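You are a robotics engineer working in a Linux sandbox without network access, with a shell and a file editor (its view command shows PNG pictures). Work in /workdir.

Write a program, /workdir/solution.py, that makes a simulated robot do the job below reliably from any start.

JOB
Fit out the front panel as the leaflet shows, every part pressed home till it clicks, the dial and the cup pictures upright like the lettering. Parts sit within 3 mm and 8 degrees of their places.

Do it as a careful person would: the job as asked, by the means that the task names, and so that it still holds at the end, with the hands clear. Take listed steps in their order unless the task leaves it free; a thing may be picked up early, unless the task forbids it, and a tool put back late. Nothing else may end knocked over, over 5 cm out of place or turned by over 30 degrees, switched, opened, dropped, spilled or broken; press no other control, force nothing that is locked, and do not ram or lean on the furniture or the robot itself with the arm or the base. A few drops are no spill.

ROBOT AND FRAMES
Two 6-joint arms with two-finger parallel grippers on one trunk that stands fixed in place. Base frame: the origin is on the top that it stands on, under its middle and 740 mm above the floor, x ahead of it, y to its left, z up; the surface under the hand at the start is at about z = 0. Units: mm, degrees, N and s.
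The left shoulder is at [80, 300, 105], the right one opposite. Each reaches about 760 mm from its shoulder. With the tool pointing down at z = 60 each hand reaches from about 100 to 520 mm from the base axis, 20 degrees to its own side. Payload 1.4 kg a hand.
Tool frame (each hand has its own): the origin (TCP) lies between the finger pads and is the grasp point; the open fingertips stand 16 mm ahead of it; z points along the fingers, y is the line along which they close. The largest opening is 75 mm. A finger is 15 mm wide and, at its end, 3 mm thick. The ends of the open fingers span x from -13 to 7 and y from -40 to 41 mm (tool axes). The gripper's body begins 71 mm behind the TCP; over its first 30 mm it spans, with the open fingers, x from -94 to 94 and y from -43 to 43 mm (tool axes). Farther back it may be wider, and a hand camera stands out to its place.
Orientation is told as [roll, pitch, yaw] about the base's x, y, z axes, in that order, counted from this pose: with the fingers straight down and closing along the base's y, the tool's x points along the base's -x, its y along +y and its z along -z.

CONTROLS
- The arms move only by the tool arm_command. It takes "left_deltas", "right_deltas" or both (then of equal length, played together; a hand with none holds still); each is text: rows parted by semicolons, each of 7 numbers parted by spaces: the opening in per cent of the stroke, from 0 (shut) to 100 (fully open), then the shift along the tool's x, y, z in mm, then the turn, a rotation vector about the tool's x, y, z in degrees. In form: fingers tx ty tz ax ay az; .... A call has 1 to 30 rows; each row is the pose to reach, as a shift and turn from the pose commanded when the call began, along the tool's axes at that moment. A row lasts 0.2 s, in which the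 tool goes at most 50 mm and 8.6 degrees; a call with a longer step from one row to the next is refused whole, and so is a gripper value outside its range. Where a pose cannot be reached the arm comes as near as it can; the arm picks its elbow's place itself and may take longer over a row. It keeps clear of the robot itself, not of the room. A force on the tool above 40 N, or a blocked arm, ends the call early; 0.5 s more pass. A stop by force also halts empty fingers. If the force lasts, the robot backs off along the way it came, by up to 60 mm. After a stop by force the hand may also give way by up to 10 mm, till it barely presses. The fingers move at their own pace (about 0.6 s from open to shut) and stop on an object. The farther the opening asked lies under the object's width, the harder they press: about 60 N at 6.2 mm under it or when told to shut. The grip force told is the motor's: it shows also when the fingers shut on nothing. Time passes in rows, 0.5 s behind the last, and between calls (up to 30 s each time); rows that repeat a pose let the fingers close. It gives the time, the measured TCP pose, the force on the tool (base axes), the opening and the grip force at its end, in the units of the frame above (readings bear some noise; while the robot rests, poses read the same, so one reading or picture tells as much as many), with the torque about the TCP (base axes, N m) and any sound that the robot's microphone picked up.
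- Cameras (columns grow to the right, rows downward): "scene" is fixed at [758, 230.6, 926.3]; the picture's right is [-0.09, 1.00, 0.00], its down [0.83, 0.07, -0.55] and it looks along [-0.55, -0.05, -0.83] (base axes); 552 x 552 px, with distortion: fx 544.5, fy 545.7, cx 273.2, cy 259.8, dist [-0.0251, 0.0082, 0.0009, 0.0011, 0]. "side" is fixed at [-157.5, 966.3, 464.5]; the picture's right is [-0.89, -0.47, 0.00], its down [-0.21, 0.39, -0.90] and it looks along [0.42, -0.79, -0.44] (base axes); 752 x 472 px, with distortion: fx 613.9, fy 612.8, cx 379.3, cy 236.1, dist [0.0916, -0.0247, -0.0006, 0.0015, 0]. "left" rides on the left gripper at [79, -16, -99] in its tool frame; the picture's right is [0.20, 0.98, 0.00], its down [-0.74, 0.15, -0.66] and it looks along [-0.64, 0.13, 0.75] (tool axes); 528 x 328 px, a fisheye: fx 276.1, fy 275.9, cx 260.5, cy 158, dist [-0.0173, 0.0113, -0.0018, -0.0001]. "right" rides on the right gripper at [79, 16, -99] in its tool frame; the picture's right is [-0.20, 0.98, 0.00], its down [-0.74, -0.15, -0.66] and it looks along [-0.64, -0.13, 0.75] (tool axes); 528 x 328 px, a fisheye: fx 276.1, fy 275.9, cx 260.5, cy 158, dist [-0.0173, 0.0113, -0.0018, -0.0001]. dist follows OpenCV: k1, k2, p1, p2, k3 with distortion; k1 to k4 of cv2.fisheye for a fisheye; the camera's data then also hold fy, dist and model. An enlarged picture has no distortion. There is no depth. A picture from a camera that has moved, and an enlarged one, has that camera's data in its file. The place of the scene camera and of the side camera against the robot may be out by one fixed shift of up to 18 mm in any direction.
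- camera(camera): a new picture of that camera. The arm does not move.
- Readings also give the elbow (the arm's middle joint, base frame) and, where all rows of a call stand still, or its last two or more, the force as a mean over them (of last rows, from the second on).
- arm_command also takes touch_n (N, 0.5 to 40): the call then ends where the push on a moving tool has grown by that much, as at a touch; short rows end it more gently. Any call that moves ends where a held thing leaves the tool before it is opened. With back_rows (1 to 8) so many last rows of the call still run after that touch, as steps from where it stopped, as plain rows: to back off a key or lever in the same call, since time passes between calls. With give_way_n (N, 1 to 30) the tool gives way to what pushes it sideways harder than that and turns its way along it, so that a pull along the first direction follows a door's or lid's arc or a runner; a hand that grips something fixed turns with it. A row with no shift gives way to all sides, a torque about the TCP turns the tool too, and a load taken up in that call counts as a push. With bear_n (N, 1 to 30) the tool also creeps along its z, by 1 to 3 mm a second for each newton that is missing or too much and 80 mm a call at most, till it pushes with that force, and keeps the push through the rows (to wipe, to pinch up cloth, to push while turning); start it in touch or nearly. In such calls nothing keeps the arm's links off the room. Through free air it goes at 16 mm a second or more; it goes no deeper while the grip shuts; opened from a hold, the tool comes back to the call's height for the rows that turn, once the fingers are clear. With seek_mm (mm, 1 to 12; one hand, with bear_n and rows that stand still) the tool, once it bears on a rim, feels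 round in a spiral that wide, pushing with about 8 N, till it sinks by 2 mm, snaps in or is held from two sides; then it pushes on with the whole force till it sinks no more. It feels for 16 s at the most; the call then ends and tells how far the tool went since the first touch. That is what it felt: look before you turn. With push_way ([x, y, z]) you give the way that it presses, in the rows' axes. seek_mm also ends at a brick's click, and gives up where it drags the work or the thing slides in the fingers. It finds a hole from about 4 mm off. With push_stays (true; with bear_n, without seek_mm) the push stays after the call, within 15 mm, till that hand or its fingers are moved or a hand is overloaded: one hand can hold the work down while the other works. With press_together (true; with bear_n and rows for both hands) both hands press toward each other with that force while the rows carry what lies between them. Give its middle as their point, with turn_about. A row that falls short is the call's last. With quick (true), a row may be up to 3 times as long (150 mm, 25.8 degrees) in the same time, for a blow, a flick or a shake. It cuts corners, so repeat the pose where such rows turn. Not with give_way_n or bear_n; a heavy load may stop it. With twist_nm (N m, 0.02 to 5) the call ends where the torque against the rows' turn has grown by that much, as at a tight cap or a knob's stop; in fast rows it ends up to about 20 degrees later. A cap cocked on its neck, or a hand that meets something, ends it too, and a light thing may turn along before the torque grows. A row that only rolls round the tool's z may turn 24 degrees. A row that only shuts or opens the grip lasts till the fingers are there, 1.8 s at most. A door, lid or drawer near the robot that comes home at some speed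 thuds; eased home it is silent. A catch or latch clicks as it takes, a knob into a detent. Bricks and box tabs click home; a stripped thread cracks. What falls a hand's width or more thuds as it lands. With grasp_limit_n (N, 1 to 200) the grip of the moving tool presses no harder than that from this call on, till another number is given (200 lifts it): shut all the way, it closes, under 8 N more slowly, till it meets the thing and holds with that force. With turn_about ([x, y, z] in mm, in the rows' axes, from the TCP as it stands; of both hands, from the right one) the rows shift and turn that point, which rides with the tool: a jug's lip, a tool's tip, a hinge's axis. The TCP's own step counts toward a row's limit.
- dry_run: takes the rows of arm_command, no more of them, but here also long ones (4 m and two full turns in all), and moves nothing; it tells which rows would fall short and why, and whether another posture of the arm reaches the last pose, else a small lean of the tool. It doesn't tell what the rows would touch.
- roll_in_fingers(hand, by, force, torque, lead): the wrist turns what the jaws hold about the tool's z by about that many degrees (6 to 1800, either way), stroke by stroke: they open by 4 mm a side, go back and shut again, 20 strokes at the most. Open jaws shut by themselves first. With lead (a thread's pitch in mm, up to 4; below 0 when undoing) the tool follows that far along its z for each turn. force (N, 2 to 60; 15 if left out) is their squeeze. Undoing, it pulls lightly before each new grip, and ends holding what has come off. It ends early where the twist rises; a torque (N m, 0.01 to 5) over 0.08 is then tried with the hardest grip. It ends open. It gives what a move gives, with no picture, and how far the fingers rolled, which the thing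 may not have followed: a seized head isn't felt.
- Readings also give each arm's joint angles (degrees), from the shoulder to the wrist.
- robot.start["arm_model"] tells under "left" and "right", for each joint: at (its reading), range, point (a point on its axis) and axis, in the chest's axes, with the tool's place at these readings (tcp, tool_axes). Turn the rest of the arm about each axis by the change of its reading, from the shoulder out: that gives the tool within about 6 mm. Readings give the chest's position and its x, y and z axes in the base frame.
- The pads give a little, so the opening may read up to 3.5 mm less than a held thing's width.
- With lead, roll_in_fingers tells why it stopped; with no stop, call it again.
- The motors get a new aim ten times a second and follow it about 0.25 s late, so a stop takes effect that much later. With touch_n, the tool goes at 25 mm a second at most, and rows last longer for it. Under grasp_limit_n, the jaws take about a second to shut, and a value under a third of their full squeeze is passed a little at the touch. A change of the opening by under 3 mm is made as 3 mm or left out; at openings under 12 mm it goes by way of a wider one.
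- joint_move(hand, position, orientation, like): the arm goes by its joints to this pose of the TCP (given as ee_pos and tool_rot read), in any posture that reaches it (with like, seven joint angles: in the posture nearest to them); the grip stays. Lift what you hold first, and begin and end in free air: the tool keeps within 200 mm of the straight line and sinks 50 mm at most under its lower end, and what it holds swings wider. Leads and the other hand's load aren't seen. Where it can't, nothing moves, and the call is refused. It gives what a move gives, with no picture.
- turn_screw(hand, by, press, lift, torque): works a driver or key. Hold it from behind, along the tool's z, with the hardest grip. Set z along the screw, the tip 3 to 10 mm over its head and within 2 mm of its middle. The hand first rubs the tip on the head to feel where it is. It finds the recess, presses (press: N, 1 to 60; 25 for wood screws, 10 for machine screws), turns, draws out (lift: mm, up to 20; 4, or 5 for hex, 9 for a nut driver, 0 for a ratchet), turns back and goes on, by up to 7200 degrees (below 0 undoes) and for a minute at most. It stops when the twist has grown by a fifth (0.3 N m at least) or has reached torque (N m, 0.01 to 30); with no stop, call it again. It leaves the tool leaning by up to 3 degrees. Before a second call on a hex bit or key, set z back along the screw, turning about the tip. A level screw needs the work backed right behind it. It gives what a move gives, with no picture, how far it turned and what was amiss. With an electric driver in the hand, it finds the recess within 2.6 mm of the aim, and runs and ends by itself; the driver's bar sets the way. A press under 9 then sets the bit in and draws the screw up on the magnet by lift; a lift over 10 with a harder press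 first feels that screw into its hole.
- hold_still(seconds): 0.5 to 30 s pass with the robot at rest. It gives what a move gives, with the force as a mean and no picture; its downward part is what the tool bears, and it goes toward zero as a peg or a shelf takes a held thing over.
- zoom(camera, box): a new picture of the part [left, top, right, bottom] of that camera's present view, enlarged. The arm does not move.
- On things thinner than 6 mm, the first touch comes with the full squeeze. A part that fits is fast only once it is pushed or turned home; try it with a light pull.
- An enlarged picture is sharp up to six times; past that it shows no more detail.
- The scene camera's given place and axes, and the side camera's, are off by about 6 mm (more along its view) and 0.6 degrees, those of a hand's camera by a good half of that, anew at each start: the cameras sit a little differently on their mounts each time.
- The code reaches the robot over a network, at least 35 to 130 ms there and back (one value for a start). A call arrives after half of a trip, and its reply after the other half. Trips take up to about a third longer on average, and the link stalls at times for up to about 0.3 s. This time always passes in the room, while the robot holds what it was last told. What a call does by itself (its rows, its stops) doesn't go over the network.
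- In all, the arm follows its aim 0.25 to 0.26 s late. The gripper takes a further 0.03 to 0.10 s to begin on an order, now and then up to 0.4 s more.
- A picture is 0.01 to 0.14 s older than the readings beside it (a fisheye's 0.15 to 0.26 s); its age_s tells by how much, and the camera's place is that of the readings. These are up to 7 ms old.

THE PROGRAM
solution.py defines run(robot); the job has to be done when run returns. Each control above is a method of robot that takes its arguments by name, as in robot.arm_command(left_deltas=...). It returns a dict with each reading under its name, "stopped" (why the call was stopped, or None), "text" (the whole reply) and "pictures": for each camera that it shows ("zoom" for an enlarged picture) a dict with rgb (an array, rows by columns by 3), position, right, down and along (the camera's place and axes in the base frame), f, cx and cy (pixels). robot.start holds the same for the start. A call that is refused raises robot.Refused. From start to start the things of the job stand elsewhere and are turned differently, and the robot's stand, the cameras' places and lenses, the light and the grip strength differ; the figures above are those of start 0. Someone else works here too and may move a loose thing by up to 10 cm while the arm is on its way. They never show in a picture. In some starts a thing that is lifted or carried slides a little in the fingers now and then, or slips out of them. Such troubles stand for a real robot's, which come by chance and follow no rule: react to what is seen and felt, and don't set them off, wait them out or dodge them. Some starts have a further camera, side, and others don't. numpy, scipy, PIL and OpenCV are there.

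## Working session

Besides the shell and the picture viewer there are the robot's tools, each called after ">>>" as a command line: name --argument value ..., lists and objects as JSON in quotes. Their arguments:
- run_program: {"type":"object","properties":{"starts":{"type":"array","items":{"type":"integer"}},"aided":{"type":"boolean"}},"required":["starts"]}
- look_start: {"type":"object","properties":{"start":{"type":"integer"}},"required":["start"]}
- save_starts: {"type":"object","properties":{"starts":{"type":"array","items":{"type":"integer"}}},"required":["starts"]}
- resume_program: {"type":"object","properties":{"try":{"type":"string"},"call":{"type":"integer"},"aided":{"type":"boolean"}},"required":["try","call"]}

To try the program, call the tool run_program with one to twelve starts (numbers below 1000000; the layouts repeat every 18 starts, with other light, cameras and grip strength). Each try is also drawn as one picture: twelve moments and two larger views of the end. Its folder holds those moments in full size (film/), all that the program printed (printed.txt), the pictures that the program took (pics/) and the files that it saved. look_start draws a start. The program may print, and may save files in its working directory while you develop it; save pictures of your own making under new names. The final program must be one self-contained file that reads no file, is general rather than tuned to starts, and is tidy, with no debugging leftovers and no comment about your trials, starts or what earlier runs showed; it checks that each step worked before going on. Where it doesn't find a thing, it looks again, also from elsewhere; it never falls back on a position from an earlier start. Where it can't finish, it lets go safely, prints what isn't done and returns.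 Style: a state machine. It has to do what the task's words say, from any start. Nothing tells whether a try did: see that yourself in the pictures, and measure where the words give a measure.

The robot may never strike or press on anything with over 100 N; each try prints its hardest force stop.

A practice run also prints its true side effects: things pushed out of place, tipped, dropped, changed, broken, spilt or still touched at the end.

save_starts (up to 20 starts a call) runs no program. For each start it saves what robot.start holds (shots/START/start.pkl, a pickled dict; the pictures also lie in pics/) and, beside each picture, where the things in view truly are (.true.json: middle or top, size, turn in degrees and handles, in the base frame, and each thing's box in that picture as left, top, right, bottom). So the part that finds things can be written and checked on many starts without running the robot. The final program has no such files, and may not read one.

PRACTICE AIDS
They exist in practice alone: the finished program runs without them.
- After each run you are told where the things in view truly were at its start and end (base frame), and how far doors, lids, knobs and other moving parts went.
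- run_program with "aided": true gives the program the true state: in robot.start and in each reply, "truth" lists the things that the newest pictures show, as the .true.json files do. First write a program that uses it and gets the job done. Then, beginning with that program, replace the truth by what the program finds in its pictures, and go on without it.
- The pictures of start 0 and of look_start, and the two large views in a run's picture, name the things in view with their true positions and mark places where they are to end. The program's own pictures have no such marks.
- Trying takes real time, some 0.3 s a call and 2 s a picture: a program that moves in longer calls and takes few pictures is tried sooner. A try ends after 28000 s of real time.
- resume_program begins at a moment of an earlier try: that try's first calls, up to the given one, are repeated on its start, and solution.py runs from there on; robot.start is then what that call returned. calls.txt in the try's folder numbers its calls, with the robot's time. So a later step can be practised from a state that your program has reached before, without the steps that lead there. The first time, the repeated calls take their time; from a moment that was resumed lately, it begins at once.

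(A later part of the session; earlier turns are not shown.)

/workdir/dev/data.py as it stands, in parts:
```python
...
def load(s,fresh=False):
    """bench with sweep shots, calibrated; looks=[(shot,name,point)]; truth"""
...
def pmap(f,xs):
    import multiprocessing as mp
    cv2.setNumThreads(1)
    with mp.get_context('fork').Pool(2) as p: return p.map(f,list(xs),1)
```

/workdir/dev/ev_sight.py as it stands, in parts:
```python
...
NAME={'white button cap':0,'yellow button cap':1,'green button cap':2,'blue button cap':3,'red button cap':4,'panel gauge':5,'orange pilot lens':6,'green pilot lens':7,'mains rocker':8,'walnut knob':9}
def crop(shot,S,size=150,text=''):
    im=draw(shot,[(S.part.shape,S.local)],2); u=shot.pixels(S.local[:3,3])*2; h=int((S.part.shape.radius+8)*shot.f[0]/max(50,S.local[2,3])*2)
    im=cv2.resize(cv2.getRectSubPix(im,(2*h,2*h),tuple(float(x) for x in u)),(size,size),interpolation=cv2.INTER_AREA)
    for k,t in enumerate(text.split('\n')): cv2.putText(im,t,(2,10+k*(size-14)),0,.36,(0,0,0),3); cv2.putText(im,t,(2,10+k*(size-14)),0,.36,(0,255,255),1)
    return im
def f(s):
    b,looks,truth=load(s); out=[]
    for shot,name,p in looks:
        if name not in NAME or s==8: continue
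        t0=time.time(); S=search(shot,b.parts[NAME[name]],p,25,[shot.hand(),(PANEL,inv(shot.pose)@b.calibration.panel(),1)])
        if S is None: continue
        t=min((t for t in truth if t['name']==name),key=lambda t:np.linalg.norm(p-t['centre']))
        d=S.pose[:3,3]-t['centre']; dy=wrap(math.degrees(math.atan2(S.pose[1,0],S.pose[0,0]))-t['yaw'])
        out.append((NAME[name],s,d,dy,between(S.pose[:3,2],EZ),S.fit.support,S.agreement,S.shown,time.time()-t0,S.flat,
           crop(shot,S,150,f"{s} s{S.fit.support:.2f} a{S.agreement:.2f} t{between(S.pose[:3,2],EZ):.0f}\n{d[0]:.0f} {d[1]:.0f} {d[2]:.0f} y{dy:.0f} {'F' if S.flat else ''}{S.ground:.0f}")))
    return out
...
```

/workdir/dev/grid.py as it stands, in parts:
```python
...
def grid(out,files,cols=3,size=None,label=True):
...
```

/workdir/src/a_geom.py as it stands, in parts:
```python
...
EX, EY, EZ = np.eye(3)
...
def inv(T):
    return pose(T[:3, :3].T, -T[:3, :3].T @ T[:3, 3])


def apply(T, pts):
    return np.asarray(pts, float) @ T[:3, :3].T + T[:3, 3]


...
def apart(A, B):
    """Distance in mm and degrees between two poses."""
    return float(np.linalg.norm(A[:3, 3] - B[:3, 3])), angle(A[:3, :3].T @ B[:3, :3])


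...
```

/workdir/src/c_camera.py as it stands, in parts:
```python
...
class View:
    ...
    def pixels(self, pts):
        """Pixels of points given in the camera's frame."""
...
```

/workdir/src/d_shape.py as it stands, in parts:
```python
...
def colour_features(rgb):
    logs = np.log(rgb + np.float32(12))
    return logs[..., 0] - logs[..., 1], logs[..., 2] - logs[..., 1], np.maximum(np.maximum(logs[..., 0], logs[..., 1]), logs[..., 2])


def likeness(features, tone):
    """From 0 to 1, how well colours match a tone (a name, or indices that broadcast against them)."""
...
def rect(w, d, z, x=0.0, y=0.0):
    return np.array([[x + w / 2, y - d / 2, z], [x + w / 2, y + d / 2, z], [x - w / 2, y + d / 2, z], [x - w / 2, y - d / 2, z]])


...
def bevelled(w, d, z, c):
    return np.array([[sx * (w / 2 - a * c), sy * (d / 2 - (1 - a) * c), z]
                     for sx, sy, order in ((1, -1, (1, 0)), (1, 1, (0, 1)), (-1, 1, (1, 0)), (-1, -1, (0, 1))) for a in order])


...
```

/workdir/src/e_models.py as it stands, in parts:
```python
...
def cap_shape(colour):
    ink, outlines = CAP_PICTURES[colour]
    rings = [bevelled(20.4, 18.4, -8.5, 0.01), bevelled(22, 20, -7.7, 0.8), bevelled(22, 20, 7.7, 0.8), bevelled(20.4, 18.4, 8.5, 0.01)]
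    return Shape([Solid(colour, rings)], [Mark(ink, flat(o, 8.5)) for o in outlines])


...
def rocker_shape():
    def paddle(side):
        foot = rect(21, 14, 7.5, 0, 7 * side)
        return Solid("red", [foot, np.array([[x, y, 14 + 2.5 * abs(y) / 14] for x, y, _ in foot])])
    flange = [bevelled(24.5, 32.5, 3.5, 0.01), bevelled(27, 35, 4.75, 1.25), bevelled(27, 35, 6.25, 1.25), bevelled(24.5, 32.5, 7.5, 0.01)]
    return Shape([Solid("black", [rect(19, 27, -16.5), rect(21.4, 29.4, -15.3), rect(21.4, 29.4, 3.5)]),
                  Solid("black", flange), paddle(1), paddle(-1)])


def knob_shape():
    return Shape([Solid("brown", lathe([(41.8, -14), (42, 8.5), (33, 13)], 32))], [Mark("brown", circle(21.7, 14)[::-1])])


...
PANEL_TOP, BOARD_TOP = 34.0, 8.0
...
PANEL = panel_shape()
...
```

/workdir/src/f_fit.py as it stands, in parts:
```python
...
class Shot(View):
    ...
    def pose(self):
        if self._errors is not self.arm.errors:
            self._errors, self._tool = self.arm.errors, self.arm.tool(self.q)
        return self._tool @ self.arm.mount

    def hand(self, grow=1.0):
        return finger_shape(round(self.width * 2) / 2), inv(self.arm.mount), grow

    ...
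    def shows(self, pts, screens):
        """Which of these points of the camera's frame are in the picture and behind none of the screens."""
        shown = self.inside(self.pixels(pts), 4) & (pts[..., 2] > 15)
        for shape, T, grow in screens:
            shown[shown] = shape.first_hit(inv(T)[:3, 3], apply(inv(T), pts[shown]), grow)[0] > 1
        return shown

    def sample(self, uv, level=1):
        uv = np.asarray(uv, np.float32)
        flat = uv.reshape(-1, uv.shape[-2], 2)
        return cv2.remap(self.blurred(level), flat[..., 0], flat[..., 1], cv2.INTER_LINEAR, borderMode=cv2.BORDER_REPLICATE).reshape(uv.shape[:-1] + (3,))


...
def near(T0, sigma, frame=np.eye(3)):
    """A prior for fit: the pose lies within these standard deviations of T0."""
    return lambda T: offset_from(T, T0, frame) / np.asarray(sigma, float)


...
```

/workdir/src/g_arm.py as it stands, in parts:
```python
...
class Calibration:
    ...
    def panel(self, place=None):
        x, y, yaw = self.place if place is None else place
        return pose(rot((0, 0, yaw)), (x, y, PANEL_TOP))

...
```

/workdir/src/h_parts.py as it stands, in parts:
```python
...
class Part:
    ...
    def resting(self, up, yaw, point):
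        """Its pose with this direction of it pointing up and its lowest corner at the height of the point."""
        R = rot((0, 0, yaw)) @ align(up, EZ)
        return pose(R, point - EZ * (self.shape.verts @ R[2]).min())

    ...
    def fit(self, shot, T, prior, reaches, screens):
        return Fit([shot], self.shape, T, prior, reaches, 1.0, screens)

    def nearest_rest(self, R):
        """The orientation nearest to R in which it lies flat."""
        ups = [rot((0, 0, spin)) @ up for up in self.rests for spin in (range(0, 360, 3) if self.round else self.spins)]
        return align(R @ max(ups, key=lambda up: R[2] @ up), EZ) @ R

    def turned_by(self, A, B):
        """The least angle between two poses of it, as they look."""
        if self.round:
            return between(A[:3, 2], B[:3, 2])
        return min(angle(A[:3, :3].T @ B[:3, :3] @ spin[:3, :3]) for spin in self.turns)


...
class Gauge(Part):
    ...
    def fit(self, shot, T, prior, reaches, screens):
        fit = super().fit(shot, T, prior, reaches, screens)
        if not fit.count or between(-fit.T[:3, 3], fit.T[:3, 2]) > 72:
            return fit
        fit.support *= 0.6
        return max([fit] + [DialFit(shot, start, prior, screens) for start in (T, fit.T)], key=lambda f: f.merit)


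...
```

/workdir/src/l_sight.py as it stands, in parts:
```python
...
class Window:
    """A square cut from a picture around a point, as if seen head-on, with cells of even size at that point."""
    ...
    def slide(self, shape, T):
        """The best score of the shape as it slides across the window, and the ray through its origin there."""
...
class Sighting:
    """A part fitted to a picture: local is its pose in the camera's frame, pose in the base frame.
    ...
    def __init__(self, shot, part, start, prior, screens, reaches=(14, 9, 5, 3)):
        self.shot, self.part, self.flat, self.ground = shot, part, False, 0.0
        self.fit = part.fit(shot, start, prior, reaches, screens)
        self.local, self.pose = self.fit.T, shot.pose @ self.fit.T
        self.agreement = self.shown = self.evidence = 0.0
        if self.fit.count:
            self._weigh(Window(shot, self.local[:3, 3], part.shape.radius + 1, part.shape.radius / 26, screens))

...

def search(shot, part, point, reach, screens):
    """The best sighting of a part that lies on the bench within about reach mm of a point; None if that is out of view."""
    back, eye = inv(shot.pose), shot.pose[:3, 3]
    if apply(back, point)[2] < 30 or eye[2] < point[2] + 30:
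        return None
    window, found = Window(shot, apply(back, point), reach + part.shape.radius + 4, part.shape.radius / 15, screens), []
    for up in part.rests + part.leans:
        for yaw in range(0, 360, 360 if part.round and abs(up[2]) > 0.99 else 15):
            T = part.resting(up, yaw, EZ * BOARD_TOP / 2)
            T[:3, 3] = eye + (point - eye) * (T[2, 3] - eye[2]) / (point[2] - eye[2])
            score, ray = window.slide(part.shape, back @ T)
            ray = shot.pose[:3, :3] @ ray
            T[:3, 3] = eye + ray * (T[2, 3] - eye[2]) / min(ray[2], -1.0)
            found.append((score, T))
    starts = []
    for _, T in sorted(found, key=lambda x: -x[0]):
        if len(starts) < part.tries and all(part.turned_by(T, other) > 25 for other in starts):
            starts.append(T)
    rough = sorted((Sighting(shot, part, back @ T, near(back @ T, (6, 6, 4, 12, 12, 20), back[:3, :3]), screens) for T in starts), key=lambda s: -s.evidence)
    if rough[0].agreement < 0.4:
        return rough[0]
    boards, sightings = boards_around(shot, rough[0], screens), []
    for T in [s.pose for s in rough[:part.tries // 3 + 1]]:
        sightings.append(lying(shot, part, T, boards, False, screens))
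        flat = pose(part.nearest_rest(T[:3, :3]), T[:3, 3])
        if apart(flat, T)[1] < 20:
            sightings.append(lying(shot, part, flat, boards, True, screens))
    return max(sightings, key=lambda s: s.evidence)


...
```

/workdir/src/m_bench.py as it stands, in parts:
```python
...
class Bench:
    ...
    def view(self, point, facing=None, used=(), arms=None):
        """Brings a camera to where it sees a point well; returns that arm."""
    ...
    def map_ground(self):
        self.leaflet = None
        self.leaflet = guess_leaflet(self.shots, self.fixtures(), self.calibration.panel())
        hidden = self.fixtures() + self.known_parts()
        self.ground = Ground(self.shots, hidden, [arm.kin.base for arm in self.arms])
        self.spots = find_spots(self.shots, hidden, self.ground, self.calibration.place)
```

```bash
cd /workdir && for d in runs/008_start14 runs/009_start14; do echo "## $d"; cut -c1-190 $d/printed.txt | sed -n 10,62p; done; ls runs/009_start14 runs/008_start14 | head -60
```

```text
## runs/008_start14
left_elbow: [-35.0, 303.9, 342.8]
right_ee_pos: [144.0, -526.7, 93.1]
right_tool_rot: [-5.0, -10.7, -110.6]
right_contact_force: [-1.9, 0.4, 0.2]
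right_mean force: [-1.43, 1.25, 0.27]
right_moment: [-0.01, -0.04, -0.03]
right_grip_width: 74.9
right_grip_force: 0.1
right_joint angles: [-69.1, -3.4, 0.0, 114.2, 64.5, 100.8, 41.5]
right_elbow: [61.9, -303.9, 368.9]
chest position: [-0.2, 0.1, 104.9]
chest axes: [[1.0, 0.0, 0.0], [0.0, 1.0, 0.0], [0.0, 0.0, 1.0]]
## runs/009_start14
panel 0.96 283 True 2.4 [215.6 -27.5 -83. ]
== white
part 0.08 [502.  167.6   9.1]
settle [ 0.2  0.5 -1.2 -0.2  0.4  0.2]
grip t 82.7 F [2.7, -0.6, 0.9] w 18.6 stopped None | left joints allow a turn about the tool's z of: [110.0, -130.0]
inhand 0.19 [-0.2  0.4  0.5 -0.6  0.4  0.4]
settle [-0.5  1.4 -3.   0.2  0.5 -0.2]
panel 0.93 255 True 3.6 [215.2 -27.9 -82.9]
  rel [ 2.5  2.3 14.3] [ 0.4 -0.4  0.4]
settle [-2.2  1.3 -3.   0.1  0.1 -0.2]
panel 0.93 252 True 1.4 [215.1 -28.1 -82.9]
  rel [ 1.6  1.7 14.2] [ 0.2 -0.1  0.2]
line t 111.3 F [-1.9, 1.8, -0.3] w 18.6 stopped stopped in row 5 (left hand): the force on the tool changed by as much as was asked; the commanded pose now lies on the row's line, as far alo
    moved [ 0.7  0.3 -0. ]
bear5 t 113.5 F [0.1, -1.5, 8.8] w 18.6 stopped None | left joints allow a turn about the tool's z of: [90.0, -150.0]
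    moved [ 1.2  0.  -0.5]
bear15 t 115.6 F [-0.7, -1.3, 14.2] w 18.6 stopped None | left joints allow a turn about the tool's z of: [90.0, -150.0]
    moved [ 0.8 -2.4 -3.2]
bear28 t 117.8 F [-2.8, 3.7, 26.7] w 18.6 stopped None | left joints allow a turn about the tool's z of: [90.0, -150.0]
    moved [  1.3 -10.5 -16.6]
panel 0.9 245 True 20.1 [216.  -29.  -83.1]
open t 119.3 F [-1.7, 5.0, 24.2] w 31.7 stopped None | left joints allow a turn about the tool's z of: [90.0, -150.0]
    moved [  5.1 -14.  -16.6]
up t 120.9 F [-1.9, 4.1, -2.3] w 31.7 stopped None | left joints allow a turn about the tool's z of: [90.0, -150.0]
    moved [  3.8  -5.5 -12.7]
final 0.48 [0.6 0.6 4.8] [ 0.3  0.5 -0.5]
== yellow
no grasp
== green
part 0.05 [437.9 219.8  17.1]
settle [-0.5  0.5 -0.7  0.4 -0.2  0.3]
grip t 138.0 F [-0.2, -0.2, 0.2] w 18.9 stopped None | left joints allow a turn about the tool's z of: [150.0, -90.0]
inhand 0.33 [ 1.5 -0.6  1.2 -1.1  0.3 -0.6]
settle [-1.  -0.4 -1.9 -0.3 -0.1 -0. ]
panel 0.91 239 True 0.4 [216.  -29.  -83.1]
  rel [-0.5  1.5 12.7] [-0.1  0.5  0.1]
settle [-1.4 -0.5 -1.5 -0.4 -0.1 -0.1]
panel 0.9 241 True 0.5 [216.1 -29.  -83.1]
  rel [-0.3  1.6 12.7] [-0.1  0.4  0.1]
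bear28 t 170.6 F [-1.4, -1.4, 0.7] w 18.6 stopped stopped in row 8 (left hand): it sank and bears again, or is held from two sides; the commanded pose is now the measured one | left joints a
    moved [-1.  -2.3 -7.3]
panel 0.92 237 True 0.1 [216.  -28.9 -83.1]
open t 172.1 F [0.1, -1.0, 0.8] w 31.7 stopped None | left joints allow a turn about the tool's z of: [100.0, -140.0]
    moved [-1.1 -2.3 -7. ]
up t 173.7 F [-0.5, 1.5, -4.0] w 31.7 stopped None | left joints allow a turn about the tool's z of: [100.0, -140.0]
    moved [-1.9 -0.1 24.2]
final 0.77 [-0.1  0.3  1. ] [ 0.4 -0.2 -1.1]
== blue
part 0.34 [392.1 162.9  16.1]
settle [ 0.3  0.4 -0.4 -0.  -0.1 -0. ]
grip t 191.0 F [2.4, -0.9, 1.0] w 18.6 stopped None | left joints allow a turn about the tool's z of: [70.0, -170.0]
inhand 0.35 [ 1.2 -0.4  1.4 -0.3  0.4  0.2]
settle [ 0.4  0.6 -1.3 -0.2  0.2  0.2]
runs/008_start14:
calls.txt
data.pkl
film
film.png
pics
printed.txt
solution.py

runs/009_start14:
calls.txt
film
film.png
pics
printed.txt
solution.py
v000.png
v001.png
v002.png
v003.png
v004.png
v005.png
v006.png
v007.png
v008.png
v009.png
v010.png
v011.png
v012.png
v013.png
v014.png
v015.png
v016.png
v017.png
v018.png
v019.png
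v020.png
```

```bash
cd /workdir && python3 - <<'E'
import re
p='src/l_sight.py'; s=open(p).read()
i=s.index('def search('); 
s=s[:i]+'''def search(shot, part, point, reach, screens, floor=None):
    """The best sighting of a part that lies within about reach mm of a point; None if that is out of view.

    It lies on the mat or a board, unless the height of another floor is given.
    """
    back, eye = inv(shot.pose), shot.pose[:3, 3]
    if apply(back, point)[2] < 30 or eye[2] < point[2] + 30:
        return None
    window, found = Window(shot, apply(back, point), reach + part.shape.radius + 4, part.shape.radius / 15, screens), []
    for up in part.rests + part.leans:
        for yaw in range(0, 360, 360 if part.round and abs(up[2]) > 0.99 else 15):
            T = part.resting(up, yaw, EZ * (floor or BOARD_TOP / 2))
            T[:3, 3] = eye + (point - eye) * (T[2, 3] - eye[2]) / (point[2] - eye[2])
            score, ray = window.slide(part.shape, back @ T)
            ray = shot.pose[:3, :3] @ ray
            T[:3, 3] = eye + ray * (T[2, 3] - eye[2]) / min(ray[2], -1.0)
            found.append((score, T))
    starts = []
    for _, T in sorted(found, key=lambda x: -x[0]):
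        if len(starts) < part.tries and all(part.turned_by(T, other) > 25 for other in starts):
            starts.append(T)
    rough = sorted((Sighting(shot, part, back @ T, near(back @ T, (6, 6, 4, 12, 12, 20), back[:3, :3]), screens) for T in starts), key=lambda s: -s.evidence)
    return rough[0] if rough[0].agreement < 0.4 else best_lying(rough[:part.tries // 3 + 1], screens, floor)


def best_lying(rough, screens, floor=None):
    """The best of these sightings once each is made to lie on something, flat or leaning."""
    shot, part = rough[0].shot, rough[0].part
    boards, sightings = boards_around(shot, rough[0], screens), []
    for T in [s.pose for s in rough]:
        flat = pose(part.nearest_rest(T[:3, :3]), T[:3, 3])
        if apart(flat, T)[1] < 20:
            sightings.append(lying(shot, part, flat, floor or floor_under(part, flat, T[:3, 3], boards), True, screens))
        if apart(flat, T)[1] > 4:
            corner = apply(T, part.shape.verts[(part.shape.verts @ T[2, :3]).argmin()])
            sightings.append(lying(shot, part, T, floor or floor_under(part, T, corner, boards), False, screens))
    return max(sightings, key=lambda s: s.evidence)


def boards_around(shot, sighting, screens):
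    """The outlines on the bench of the white boards near a part; they are convex, so their hulls reach on under it."""
    span, back = np.arange(-60.0, 61.0), inv(shot.pose)
    pts = np.dstack([*np.meshgrid(span + sighting.pose[0, 3], span + sighting.pose[1, 3]), np.full((121, 121), BOARD_TOP)])
    seen = apply(back, pts)
    white = likeness(colour_features(shot.sample(shot.pixels(seen))), "steel") > 0.5
    white &= shot.shows(seen, [*screens, (sighting.part.shape, sighting.local, 1.5)])
    outlines = cv2.findContours(cv2.morphologyEx(white.astype(np.uint8), cv2.MORPH_OPEN, np.ones((4, 4))), cv2.RETR_EXTERNAL, cv2.CHAIN_APPROX_SIMPLE)[0]
    return [(cv2.convexHull(o) + pts[0, 0, :2]).astype(np.float32) for o in outlines if cv2.contourArea(o) > 500]


def floor_under(part, T, foot, boards):
    """Whether a part bears on a board or the mat at this foot; near a board's edge its apparent size decides."""
    inside = max([cv2.pointPolygonTest(board, foot[:2].tolist(), True) for board in boards] + [-99.0])
    lowest = apply(T, part.shape.verts)[:, 2].min()
    return BOARD_TOP * (np.clip(lowest - 2.5, -5, 5) / 6 + inside / (0.5 * part.shape.radius) > 0)


def lying(shot, part, T, floor, flat, screens):
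    """A sighting of a part that stands on a floor, about as at pose T. One that lies flat counts for more."""
    back, eye = inv(shot.pose), shot.pose[:3, 3]
    doubt = 0.8 + max(0.0, np.linalg.norm(eye - shot.arm.kin.base) - 380) / 40

    def drop(T):
        return (part.shape.verts @ T[2, :3]).min()
    start = back @ pose(T[:3, :3], eye + (T[:3, 3] - eye) * (floor - drop(T) - eye[2]) / (T[2, 3] - eye[2]))
    loose = near(start, (9, 9, 9, 0.7, 0.7, 20) if flat else (9, 9, 9, 10, 10, 20), back[:3, :3])

    def prior(local):
        placed = shot.pose @ local
        return np.append(loose(local), (placed[2, 3] + drop(T if flat else placed) - floor) / doubt)
    sighting = Sighting(shot, part, start, prior, screens, (8, 5, 4, 3))
    sighting.flat, sighting.floor = flat, floor
    sighting.evidence += 1.0 * flat * sighting.fit.count
    return sighting
'''
s=s.replace("self.shot, self.part, self.flat, self.ground = shot, part, False, 0.0","self.shot, self.part, self.flat, self.floor = shot, part, False, 0.0")
open(p,'w').write(s)
E
sed -i 's/S.ground/S.floor/' dev/ev_sight.py && time python3 dev/ev_sight.py
```

```text
0 17 med d [-0.65  0.4  -0.93] mad [0.83 0.78 0.93] sup [0.78 0.92] agr [0.92 0.96] t 0.7
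1 17 med d [-1.19  1.36 -1.25] mad [1.65 1.63 1.67] sup [0.29 0.75] agr [0.5 0.9] t 0.7
2 17 med d [-0.99  0.28 -0.85] mad [1.12 0.57 0.86] sup [0.69 0.82] agr [0.73 0.89] t 0.8
3 17 med d [-0.9   0.48 -0.96] mad [0.9  0.8  0.96] sup [0.74 0.85] agr [0.75 0.86] t 0.8
4 17 med d [-0.51  0.81 -1.35] mad [1.11 1.2  1.35] sup [0.7  0.81] agr [0.85 0.9 ] t 0.6
5 17 med d [-1.22 -0.78 -0.75] mad [1.36 0.92 1.2 ] sup [0.88 0.92] agr [0.82 0.9 ] t 2.1
6 17 med d [-0.83 -0.74  0.52] mad [1.17 1.23 0.8 ] sup [0.69 0.88] agr [0.77 0.87] t 0.3
7 17 med d [-0.66  0.09  0.62] mad [0.75 0.87 0.62] sup [0.75 0.84] agr [0.86 0.94] t 0.3
8 17 med d [-0.64 -0.27 -1.45] mad [0.64 0.79 1.45] sup [0.64 0.72] agr [0.86 0.9 ] t 0.7
9 33 med d [-1.73  0.37  0.94] mad [1.85 1.68 1.15] sup [0.65 0.76] agr [0.7  0.82] t 0.4
real	1m18.244s
user	2m28.164s
sys	0m1.679s
```

View /workdir/pics/g.png

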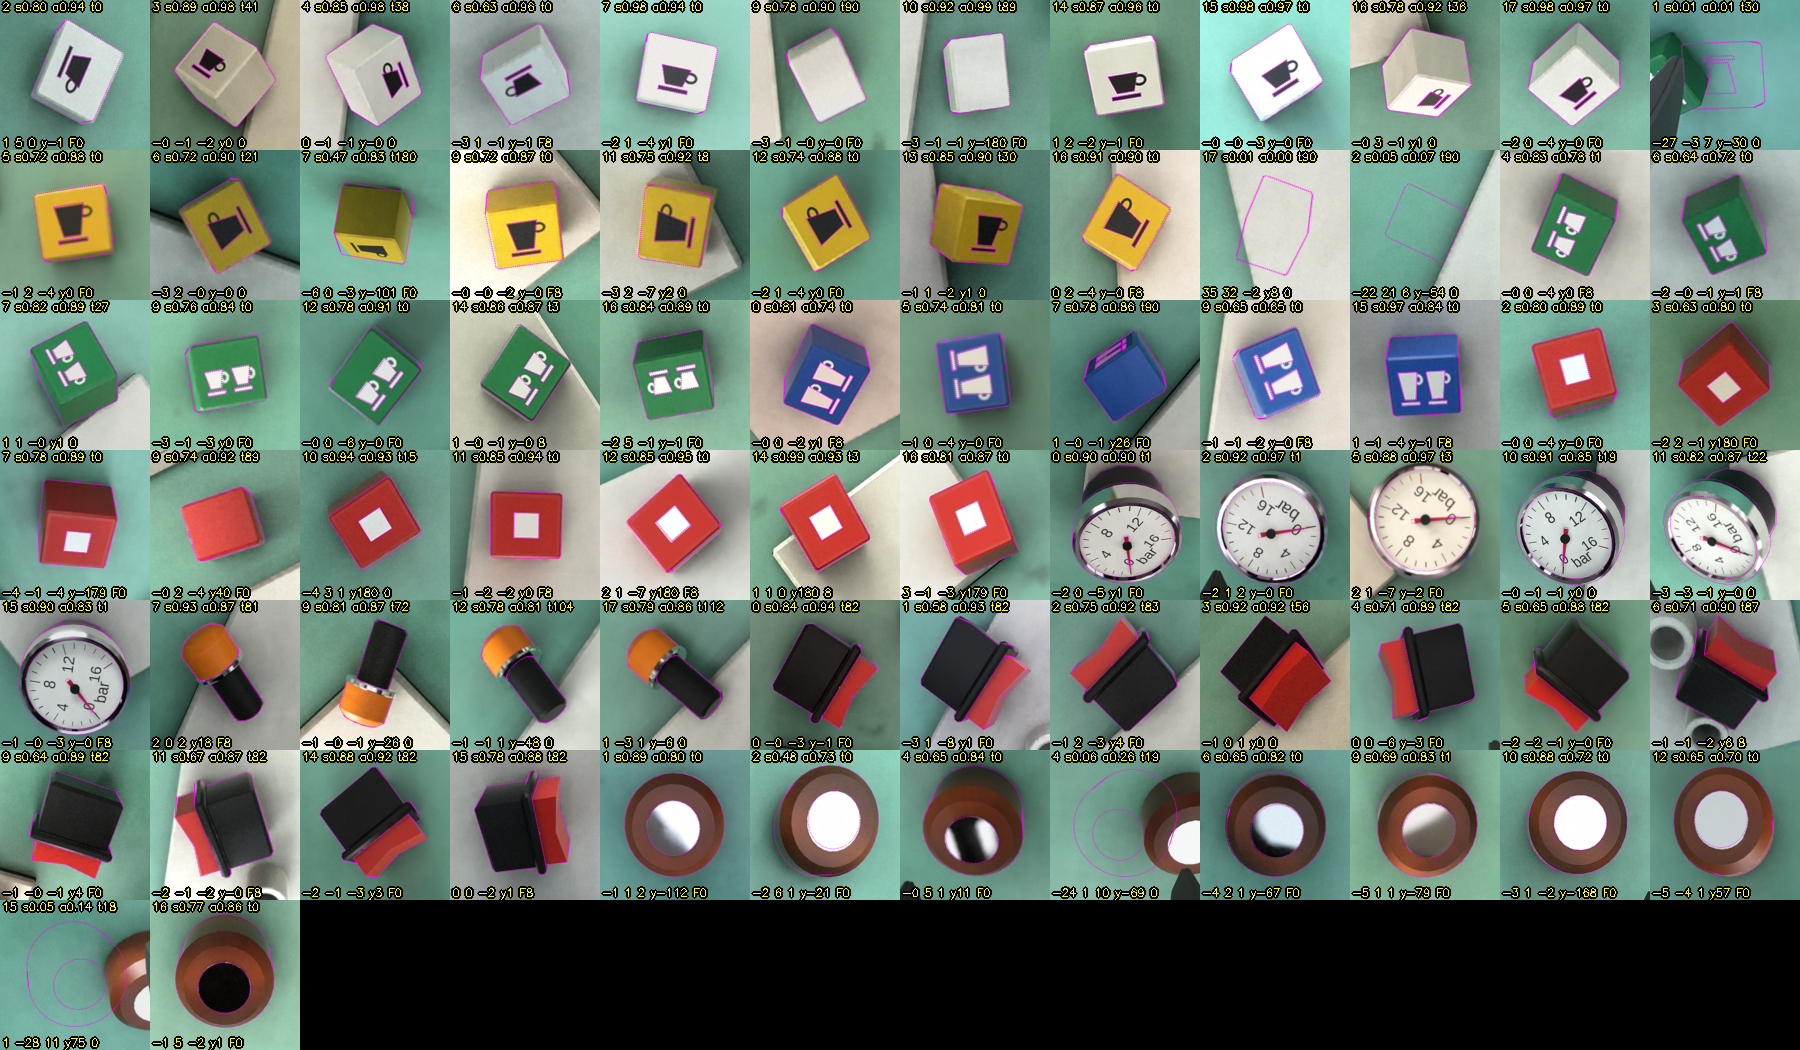

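```bash
cd /workdir && sed -i 's/doubt = 0.8 + max(0.0, np.linalg.norm(eye - shot.arm.kin.base) - 380) \/ 40/doubt = 0.8 + max(0.0, math.hypot(*(eye - shot.arm.kin.base)[:2]) - 420) \/ 30/' src/l_sight.py && cat > dev/ev_scale.py <<'E'
exec(open('/workdir/dev/ev_sight.py').read().split("def f(s)")[0])
def f(s):
    b,looks,truth=load(s); out=[]
    for shot,name,p in looks:
        if name not in NAME or s==8: continue
        part=b.parts[NAME[name]]; sc=[shot.hand(),(PANEL,inv(shot.pose)@b.calibration.panel(),1)]
        S=search(shot,part,p,25,sc)
        if S is None or S.fit.support<.6: continue
        t=min((t for t in truth if t['name']==name),key=lambda t:np.linalg.norm(p-t['centre']))
        F=Sighting(shot,part,S.local,near(S.local,(30,30,30,.7,.7,20) if S.flat else (30,30,30,10,10,10),inv(shot.pose)[:3,:3]),sc,(5,4,3,3))
        d=np.linalg.norm(apply(inv(shot.pose),t['centre'])); 
        out.append((NAME[name],s,np.linalg.norm(F.local[:3,3])/d,d,math.hypot(*(shot.pose[:3,3]-shot.arm.kin.base)[:2]),S.pose[2,3]-t['centre'][2],shot.arm.side,np.sqrt(F.fit.cov[:3,:3].trace())))
    return out
R=np.array([x for o in pmap(f,range(18)) for x in o]); np.save('/workdir/cache/scale.npy',R)
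for k in range(10):
    X=R[R[:,0]==k]; print(k,len(X),'ratio',np.round(np.percentile(X[:,2],[16,50,84])*100-100,1),'d',np.median(X[:,3]).round(),'dz',np.percentile(X[:,5],[5,50,95]),'sig',np.median(X[:,7]).round(1))
med=np.array([np.median(R[R[:,0]==k,2]) for k in range(10)]); res=R[:,2]-med[R[:,0].astype(int)]
print([ (s,a,np.round(np.median(res[(R[:,1]==s)&(R[:,6]==a)])*100,1)) for s in range(18) for a in (1,-1) if ((R[:,1]==s)&(R[:,6]==a)).sum()>3])
for lo,hi in ((0,250),(250,320),(320,400),(400,700)): k=(R[:,4]>lo)&(R[:,4]<hi); print(lo,k.sum(),np.percentile(res[k]*100,[16,50,84]))
E
time python3 dev/ev_scale.py | sed 's/np.float64//g'
```

```text
0 17 ratio [-0.3  1.1  2. ] d 182.0 dz [-3.7  -0.93  0.06] sig 0.9
1 14 ratio [0.7 1.9 2.9] d 182.0 dz [-4.81 -1.02 -0.31] sig 1.1
2 16 ratio [-0.3  0.8  2.3] d 183.0 dz [-3.6  -0.83 -0.14] sig 1.2
3 17 ratio [-0.5  0.8  2.4] d 182.0 dz [-3.36 -0.7  -0.04] sig 1.0
4 16 ratio [0.3 1.1 2.4] d 182.0 dz [-5.08 -0.96  0.42] sig 1.2
5 17 ratio [-0.8  0.2  1. ] d 183.0 dz [-5.62 -0.71  1.86] sig 0.5
6 17 ratio [-1.3 -0.5  0.1] d 185.0 dz [-0.96  0.51  1.2 ] sig 1.0
7 17 ratio [-1.5 -0.9  0.4] d 184.0 dz [-0.09  0.62  1.08] sig 1.0
8 16 ratio [-0.3  1.1  1.6] d 182.0 dz [-3.32 -1.25  0.74] sig 0.6
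9 30 ratio [-1.5 -0.8  0.1] d 183.0 dz [-1.63  0.91  1.87] sig 0.4
[(0, 1, (0.0)), (1, 1, (0.0)), (2, 1, (-0.2)), (2, -1, (-0.1)), (3, 1, (-0.3)), (3, -1, (-1.0)), (4, 1, (1.0)), (4, -1, (0.3)), (5, 1, (0.2)), (5, -1, (0.8)), (6, 1, (-0.8)), (7, 1, (-0.2)), (7, -1, (0.0)), (9, 1, (1.7)), (9, -1, (0.9)), (10, 1, (-0.2)), (10, -1, (-0.3)), (11, 1, (-0.2)), (11, -1, (0.5)), (12, 1, (1.2)), (12, -1, (-0.3)), (13, 1, (-0.0)), (13, -1, (-0.1)), (14, 1, (-0.3)), (14, -1, (0.8)), (15, -1, (0.4)), (16, 1, (1.5)), (16, -1, (0.0)), (17, -1, (-0.6))]
0 66 [-1.41 -0.55  0.24]
250 27 [-0.93 -0.35  1.12]
320 25 [-0.2   0.36  1.1 ]
400 59 [-0.41  0.29  1.49]
real	1m18.777s
user	2m29.427s
sys	0m1.224s
```

```bash
cd /workdir && python3 - <<'E'
p='src/e_models.py'; s=open(p).read()
s=s.replace("rings = [bevelled(20.4, 18.4, -8.5, 0.01), bevelled(22, 20, -7.7, 0.8), bevelled(22, 20, 7.7, 0.8), bevelled(20.4, 18.4, 8.5, 0.01)]",
"rings = [bevelled(20.1, 18.1, -8.5, 0.01), bevelled(21.8, 19.8, -7.6, 0.85), bevelled(21.8, 19.8, 7.6, 0.85), bevelled(20.1, 18.1, 8.5, 0.01)]")
s=s.replace("flange = [bevelled(24.5, 32.5, 3.5, 0.01), bevelled(27, 35, 4.75, 1.25), bevelled(27, 35, 6.25, 1.25), bevelled(24.5, 32.5, 7.5, 0.01)]","flange = [bevelled(24.3, 32.2, 3.5, 0.01), bevelled(26.8, 34.7, 4.75, 1.25), bevelled(26.8, 34.7, 6.25, 1.25), bevelled(24.3, 32.2, 7.5, 0.01)]")
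s=s.replace("rect(19, 27, -16.5), rect(21.4, 29.4, -15.3), rect(21.4, 29.4, 3.5)","rect(18.8, 26.8, -16.4), rect(21.2, 29.2, -15.2), rect(21.2, 29.2, 3.5)")
s=s.replace("[(41.8, -14), (42, 8.5), (33, 13)]","[(42.1, -14), (42.3, 8.5), (33.2, 13)]")
open(p,'w').write(s)
E
cat > dev/ev_spots.py <<'E'
exec(open('/workdir/dev/ev_sight.py').read().split("def f(s)")[0])
def f(s):
    b,looks,truth=load(s); b.map_ground(); out=[]
    for t in truth:
        if t['name'] in NAME and np.hypot(*t['centre'][:2])<800:
            o=[]
            for sp in b.spots:
                d=np.hypot(*(sp.point-t['centre'])[:2])
                if d<24: o.append(f"{sp.cue[:3]}{[x for x in b.spots if x.cue==sp.cue].index(sp)}:{sp.strength:.2f}/{d:.0f}")
            out.append((NAME[t['name']],s,' '.join(o[:3])))
    return out
R=sorted(x for o in pmap(f,range(18)) for x in o)
for k in range(10): print(k,' | '.join(f"{x[1]} {x[2]}" for x in R if x[0]==k))
E
time python3 dev/ev_spots.py | sed 's/:0\./:./g'
```

```text
0 0 whi1:.58/8 dar5:.36/8 bro14:.07/16 | 1 whi1:.62/4 dar5:.40/4 bro11:.10/7 | 2 whi0:.57/14 dar22:.18/12 bro16:.09/18 | 3 whi1:.39/3 bro7:.21/20 | 4 dar5:.34/16 dar8:.29/20 whi20:.07/19 | 5 whi0:.56/9 dar5:.31/8 | 6 bro3:.28/15 dar6:.27/5 | 7 whi4:.45/2 dar14:.17/17 | 8 whi0:.60/8 dar5:.28/9 | 9 whi2:.47/10 dar4:.41/15 dar7:.33/15 | 10 dar3:.48/14 dar4:.40/16 whi4:.38/12 | 11 whi1:.60/11 bro11:.11/14 | 12 whi2:.53/9 dar8:.39/6 bro11:.12/11 | 13 whi0:.64/9 dar3:.36/9 bro19:.06/9 | 14 whi4:.58/9 dar5:.35/15 bro20:.08/2 | 15 whi1:.58/5 dar15:.15/20 bro13:.09/2 | 16 whi4:.46/18 dar7:.34/22 dar19:.14/11 | 17 whi5:.59/15 dar15:.25/19 bro15:.09/21
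1 0 yel0:.66/5 bro10:.10/4 | 1 yel0:.73/10 | 2 yel0:.71/7 bro20:.09/2 | 3 yel0:.75/2 bro8:.20/18 | 4 yel0:.67/7 bro18:.07/5 | 5 yel0:.76/9 | 6 yel0:.64/7 dar8:.24/21 bro13:.09/16 | 7 yel1:.54/11 | 8 yel0:.73/13 | 9 yel0:.73/1 bro11:.14/21 ora2:.08/13 | 10 yel0:.72/1 bro10:.13/16 | 11 yel0:.75/2 dar21:.14/20 bro16:.07/23 | 12 yel0:.74/14 | 13 yel0:.75/5 | 14 yel0:.70/8 bro17:.09/2 | 15 yel0:.70/7 | 16 yel0:.74/4 bro6:.23/17 | 17 yel0:.74/4 bro6:.20/18
2 0 gre0:.44/8 whi21:.09/4 | 1 gre1:.66/12 | 2 gre1:.65/16 whi11:.18/0 | 3 gre1:.56/6 whi11:.12/3 | 4 gre0:.67/4 whi10:.22/22 whi12:.18/19 | 5 gre0:.62/6 whi6:.36/21 dar11:.24/20 | 6 gre1:.61/4 dar9:.24/23 bro12:.10/16 | 7 gre0:.68/4 | 8 gre0:.67/2 whi20:.13/11 bro9:.13/22 | 9 gre1:.53/20 whi17:.12/4 | 10 gre0:.60/15 whi20:.07/4 | 11 gre0:.63/9 whi24:.10/4 | 12 gre0:.50/14 whi23:.15/0 | 13 gre0:.67/16 whi16:.14/1 | 14 gre1:.51/2 bro11:.13/21 | 15 gre0:.56/9 whi29:.10/4 | 16 gre1:.41/7 | 17 gre1:.50/12 dar18:.22/21 whi12:.17/4
3 0 blu0:.55/4 | 1 blu0:.58/14 whi22:.14/4 | 2 blu0:.50/11 whi17:.11/4 | 3 blu0:.63/8 | 4 blu0:.47/11 | 5 blu0:.60/16 | 6 blu0:.56/14 | 7 blu0:.62/2 bro15:.06/22 | 8 blu0:.50/7 bro12:.10/21 | 9 blu0:.45/7 bro16:.10/20 | 10 blu0:.40/5 whi15:.12/5 | 11 blu0:.40/8 whi32:.08/1 | 12 blu0:.54/17 | 13 blu0:.46/10 whi22:.08/2 | 14 blu0:.50/5 bro22:.08/19 | 15 blu0:.47/7 bro10:.11/21 | 16 blu0:.47/10 | 17 blu0:.36/12
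4 0 red0:.72/9 bro6:.22/18 whi16:.15/4 | 1 red0:.74/14 whi32:.09/13 | 2 red0:.74/14 whi15:.13/12 bro13:.12/11 | 3 red0:.68/9 bro5:.26/17 whi12:.12/3 | 4 red0:.69/11 bro6:.19/18 whi18:.08/4 | 5 red1:.69/4 bro13:.12/18 | 6 red0:.71/8 bro9:.13/17 whi15:.10/4 | 7 red0:.67/9 bro6:.15/21 whi14:.14/14 | 8 red0:.67/9 bro8:.17/16 | 9 red0:.76/4 bro8:.18/24 whi20:.10/14 | 10 red0:.58/6 bro8:.17/14 | 11 red0:.74/7 whi20:.14/22 bro10:.12/19 | 12 red1:.72/8 bro9:.15/16 whi33:.10/18 | 13 red0:.73/7 bro6:.19/15 whi18:.13/4 | 14 red0:.73/4 whi7:.46/22 dar4:.39/21 | 15 red0:.65/6 bro8:.12/12 | 16 red0:.72/6 bro7:.19/15 dar17:.15/22 | 17 red1:.58/11 whi15:.16/12 bro8:.14/12
5 0 whi6:.37/12 | 1 whi7:.43/11 dar14:.22/23 | 2 whi4:.40/10 dar6:.30/23 dar30:.11/23 | 3 whi0:.43/19 dar17:.20/20 bro12:.13/13 | 4 whi4:.41/10 whi8:.38/22 dar16:.21/22 | 5 dar20:.13/12 | 6 whi2:.50/12 dar14:.23/19 dar15:.22/22 | 7 whi1:.57/13 | 8 whi8:.39/3 dar16:.17/8 | 9 whi4:.41/21 whi5:.40/16 dar13:.20/22 | 10 dar6:.30/6 dar16:.18/20 | 11 dar8:.46/9 bro13:.07/14 | 12 whi4:.42/19 dar13:.23/23 bro20:.07/15 | 13 whi7:.36/14 | 14  | 15 whi9:.30/11 bro6:.16/23 | 16 whi8:.42/15 dar12:.25/24 bro9:.14/17 | 17 whi7:.38/11
6 0 ora0:.50/9 dar27:.12/23 bro11:.10/5 | 1 ora0:.57/11 bro3:.34/11 | 2 ora0:.65/12 bro14:.11/8 | 3 dar0:1.04/20 ora0:.52/13 bro4:.36/10 | 4 ora0:.59/11 bro13:.13/9 | 5 ora0:.54/12 bro5:.21/9 whi19:.13/8 | 6 ora0:.66/13 dar5:.31/21 bro8:.15/1 | 7 dar1:.87/18 ora0:.62/11 bro4:.26/12 | 8 ora0:.69/17 bro6:.29/3 | 9 ora0:.46/8 whi7:.34/21 bro5:.29/11 | 10 ora0:.64/13 bro7:.19/21 whi17:.09/2 | 11 ora0:.39/7 bro8:.13/1 whi26:.10/6 | 12 bro7:.25/8 ora1:.23/10 whi18:.18/6 | 13 ora0:.55/11 bro7:.15/17 whi24:.08/18 | 14 ora0:.65/17 bro7:.20/12 whi21:.08/3 | 15 dar1:.92/4 ora0:.66/9 whi24:.14/17 | 16 ora0:.52/12 dar3:.47/15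 bro5:.24/15 | 17 bro5:.24/7 whi11:.20/4 ora2:.07/10
7 0 dar0:1.30/18 gre1:.43/16 bro5:.24/17 | 1 dar0:1.06/9 whi0:.69/16 gre0:.68/5 | 2 gre0:.65/14 bro15:.10/2 bro19:.09/22 | 3 gre0:.60/14 | 4 dar0:1.07/18 gre1:.57/8 whi5:.41/20 | 5 gre1:.46/10 bro14:.11/6 | 6 dar0:.78/12 gre0:.63/9 whi3:.48/16 | 7 gre1:.56/11 bro14:.06/9 whi24:.06/5 | 8 gre1:.53/14 bro7:.24/6 | 9 dar0:1.01/14 gre0:.61/10 whi0:.54/20 | 10 gre1:.48/10 | 11 gre1:.54/12 bro17:.06/8 | 12 dar0:1.25/18 gre1:.48/11 bro6:.26/12 | 13 gre1:.59/11 | 14 gre0:.54/16 | 15 gre1:.52/10 bro14:.08/9 | 16 dar0:1.16/12 gre0:.57/13 whi3:.49/20 | 17 gre0:.58/8 bro14:.09/6
8 0 red1:.65/13 bro9:.13/14 | 1 bro9:.12/19 bro13:.07/23 | 2 red1:.45/18 bro11:.13/22 bro17:.09/17 | 3 red1:.57/8 | 4 red1:.68/18 bro21:.06/16 whi24:.06/22 | 5 red0:.69/13 bro8:.18/7 bro12:.12/21 | 6 red1:.47/11 dar10:.24/18 bro16:.07/23 | 7 red1:.54/12 bro9:.13/18 bro10:.08/6 | 8 red1:.47/15 bro4:.36/17 | 9 red1:.54/14 bro14:.10/20 bro15:.10/14 | 10 red1:.50/14 bro9:.14/21 | 11  | 12 red0:.77/12 bro14:.10/10 | 13 red1:.59/12 bro13:.08/22 bro16:.07/14 | 14 red1:.65/19 bro13:.12/13 | 15 bro7:.15/23 | 16 red1:.34/15 red2:.32/23 bro12:.09/12 | 17 red0:.70/10 dar6:.40/14 bro12:.10/22
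9 0 bro0:.66/13 whi0:.62/13 dar19:.18/17 | 0 bro1:.59/16 whi4:.47/9 dar9:.28/1 | 1 bro0:.61/18 whi2:.53/17 dar9:.30/17 | 1 bro1:.52/14 whi9:.41/10 red2:.16/12 | 2 bro0:.58/15 whi6:.29/4 dar28:.12/4 | 2 bro1:.56/18 bro2:.52/21 whi1:.49/5 | 3 bro0:.52/23 dar8:.32/18 red4:.06/23 | 3 bro1:.50/15 ora1:.12/19 whi13:.11/9 | 4 bro1:.54/12 whi3:.42/10 ora1:.16/10 | 4 whi0:.62/9 bro0:.60/14 dar26:.14/11 | 5 bro0:.51/15 whi7:.34/11 red2:.15/11 | 5 bro1:.50/17 ora2:.10/17 red3:.10/16 | 6 bro1:.46/14 whi8:.34/10 dar23:.18/9 | 6 whi0:.67/11 bro0:.63/15 dar11:.24/17 | 7 bro1:.54/14 whi7:.25/11 dar11:.23/2 | 7 dar4:.49/19 dar6:.42/12 whi6:.34/20 | 8 bro0:.53/15 whi4:.45/12 bro2:.40/18 | 8 bro1:.47/21 red4:.12/21 whi24:.10/16 | 9 bro1:.58/22 bro3:.35/16 red2:.23/12 | 9 dar2:.79/17 bro0:.66/15 red3:.13/14 | 10 bro0:.60/21 whi7:.31/13 red3:.15/12 | 10 bro1:.58/14 whi3:.49/9 red2:.23/10 | 11 bro0:.62/18 whi2:.57/7 dar9:.46/1 | 11 dar0:.84/19 dar1:.75/18 bro1:.60/23 | 12 dar1:.81/15 bro0:.69/20 | 12 whi1:.57/2 bro2:.39/20 bro5:.34/13 | 13 bro0:.64/20 whi3:.51/13 dar7:.27/6 | 13 bro1:.55/19 red2:.26/10 whi14:.15/5 | 14 bro0:.50/13 bro4:.37/20 whi10:.37/9 | 14 bro1:.49/15 whi9:.40/4 bro2:.40/15 | 15 bro1:.49/13 bro2:.40/16 whi4:.39/11 | 15 whi0:.60/11 bro0:.57/17 ora1:.20/19 | 16 bro0:.62/15 whi7:.46/10 dar10:.29/8 | 16 bro1:.49/20 red3:.16/10 ora1:.15/13 | 17 whi2:.64/6 bro1:.60/15 dar5:.41/3 | 17 whi3:.61/6 bro0:.61/16 dar19:.22/3
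real	0m44.926s
user	1m26.922s
sys	0m1.288s
```

```bash
cd /workdir && cat > dev/ev_wrong.py <<'E'
exec(open('/workdir/dev/ev_sight.py').read().split("def f(s)")[0])
CONF={0:[5,9,7,'s'],1:[6,'s'],2:[7],3:[],4:[8,9,6],5:[0,9,'s'],6:[1,4,8,9],7:[2],8:[4,6,9,'s'],9:[4,6,8,'s']}
def f(s):
    b,looks,truth=load(s); out=[]
    for shot,name,p in looks:
        k0=NAME.get(name,'s' if name.startswith('spot') else None)
        if s==8 or k0 is None: continue
        for k,c in CONF.items():
            if k0 in c or k0==k:
                S=search(shot,b.parts[k],p,35,[shot.hand(),(PANEL,inv(shot.pose)@b.calibration.panel(),1)])
                if S is None: continue
                true=any(NAME.get(t['name'])==k and np.linalg.norm(S.pose[:3,3]-t['centre'])<12 for t in truth)
                out.append((k,s,true,S.fit.support,S.agreement,S.quality,S.shown,S.evidence,crop(shot,S,130,f"{k} {s} s{S.fit.support:.2f} a{S.agreement:.2f}\nq{S.quality:.2f} sh{S.shown:.1f} {'T' if true else ''}")))
    return out
R=sorted((x for o in pmap(f,range(18)) for x in o),key=lambda x:x[:2]); ims=[]
for k in range(10):
    T=sorted((x for x in R if x[0]==k and x[2]),key=lambda x:x[5]); W=sorted((x for x in R if x[0]==k and not x[2]),key=lambda x:-x[5])
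    print(k,'true low',np.round([x[5] for x in T[:4]],2),'wrong high',np.round([x[5] for x in W[:5]],2)); ims+=[x[-1] for x in T[:2]+W[:4]]+[np.zeros((130,130,3),np.uint8)]*(4-len(W[:4]))
grid('/workdir/pics/g.png',ims,12)
E
time python3 dev/ev_wrong.py
```

```text
0 true low [0.5  0.52 0.59 0.63] wrong high [0.45 0.44 0.42 0.37 0.37]
1 true low [0.34 0.49 0.53 0.53] wrong high [0.08 0.05 0.03 0.03 0.03]
2 true low [0.42 0.48 0.51 0.56] wrong high [0.13 0.11 0.11 0.1  0.1 ]
3 true low [0.38 0.5  0.52 0.53] wrong high []
4 true low [0.43 0.49 0.5  0.52] wrong high [0.42 0.14 0.12 0.12 0.11]
5 true low [0.64 0.65 0.66 0.68] wrong high [0.41 0.31 0.31 0.3  0.28]
6 true low [0.36 0.4  0.45 0.51] wrong high [0.19 0.17 0.15 0.14 0.14]
7 true low [0.46 0.47 0.57 0.58] wrong high [0.15 0.13 0.13 0.11 0.1 ]
8 true low [0.22 0.28 0.48 0.51] wrong high [0.22 0.13 0.11 0.11 0.1 ]
9 true low [0.38 0.41 0.42 0.44] wrong high [0.22 0.13 0.13 0.06 0.06]
real	4m11.153s
user	8m2.903s
sys	0m2.335s
```

View /workdir/pics/g.png

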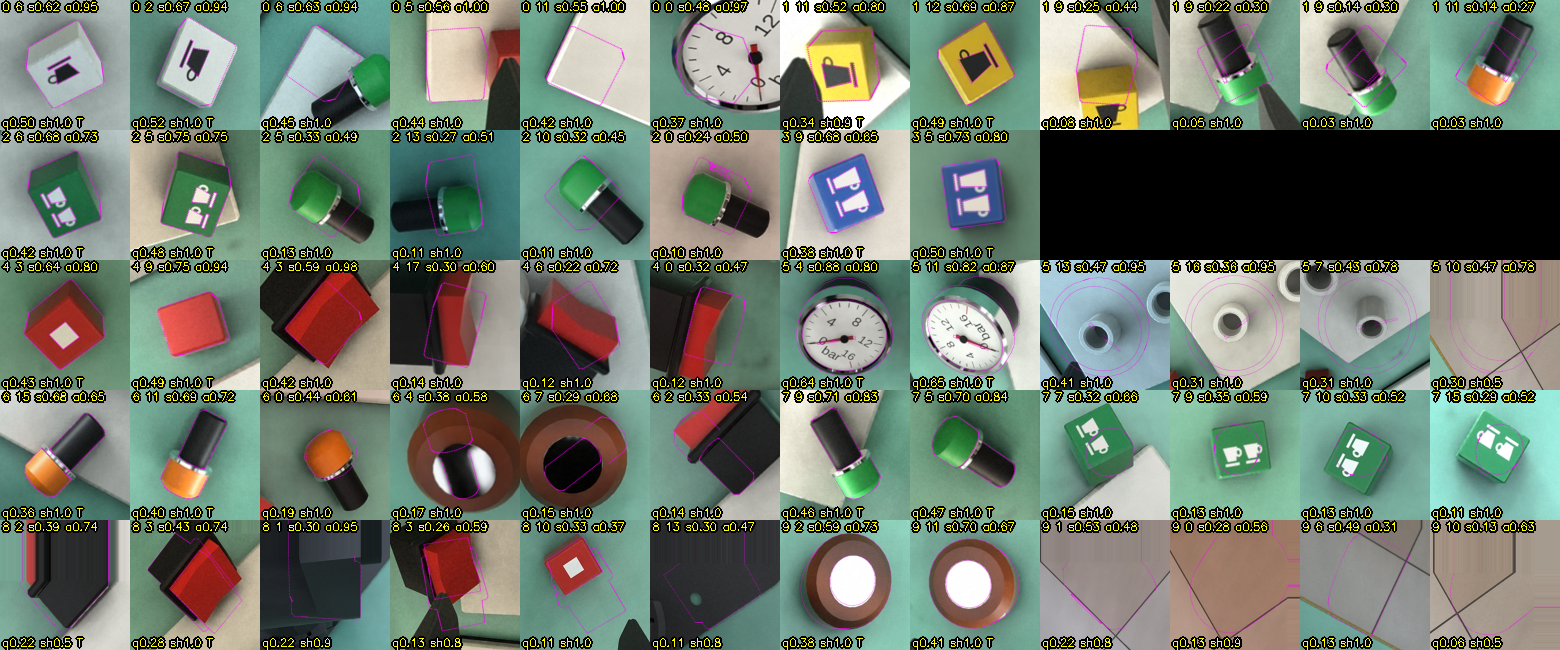

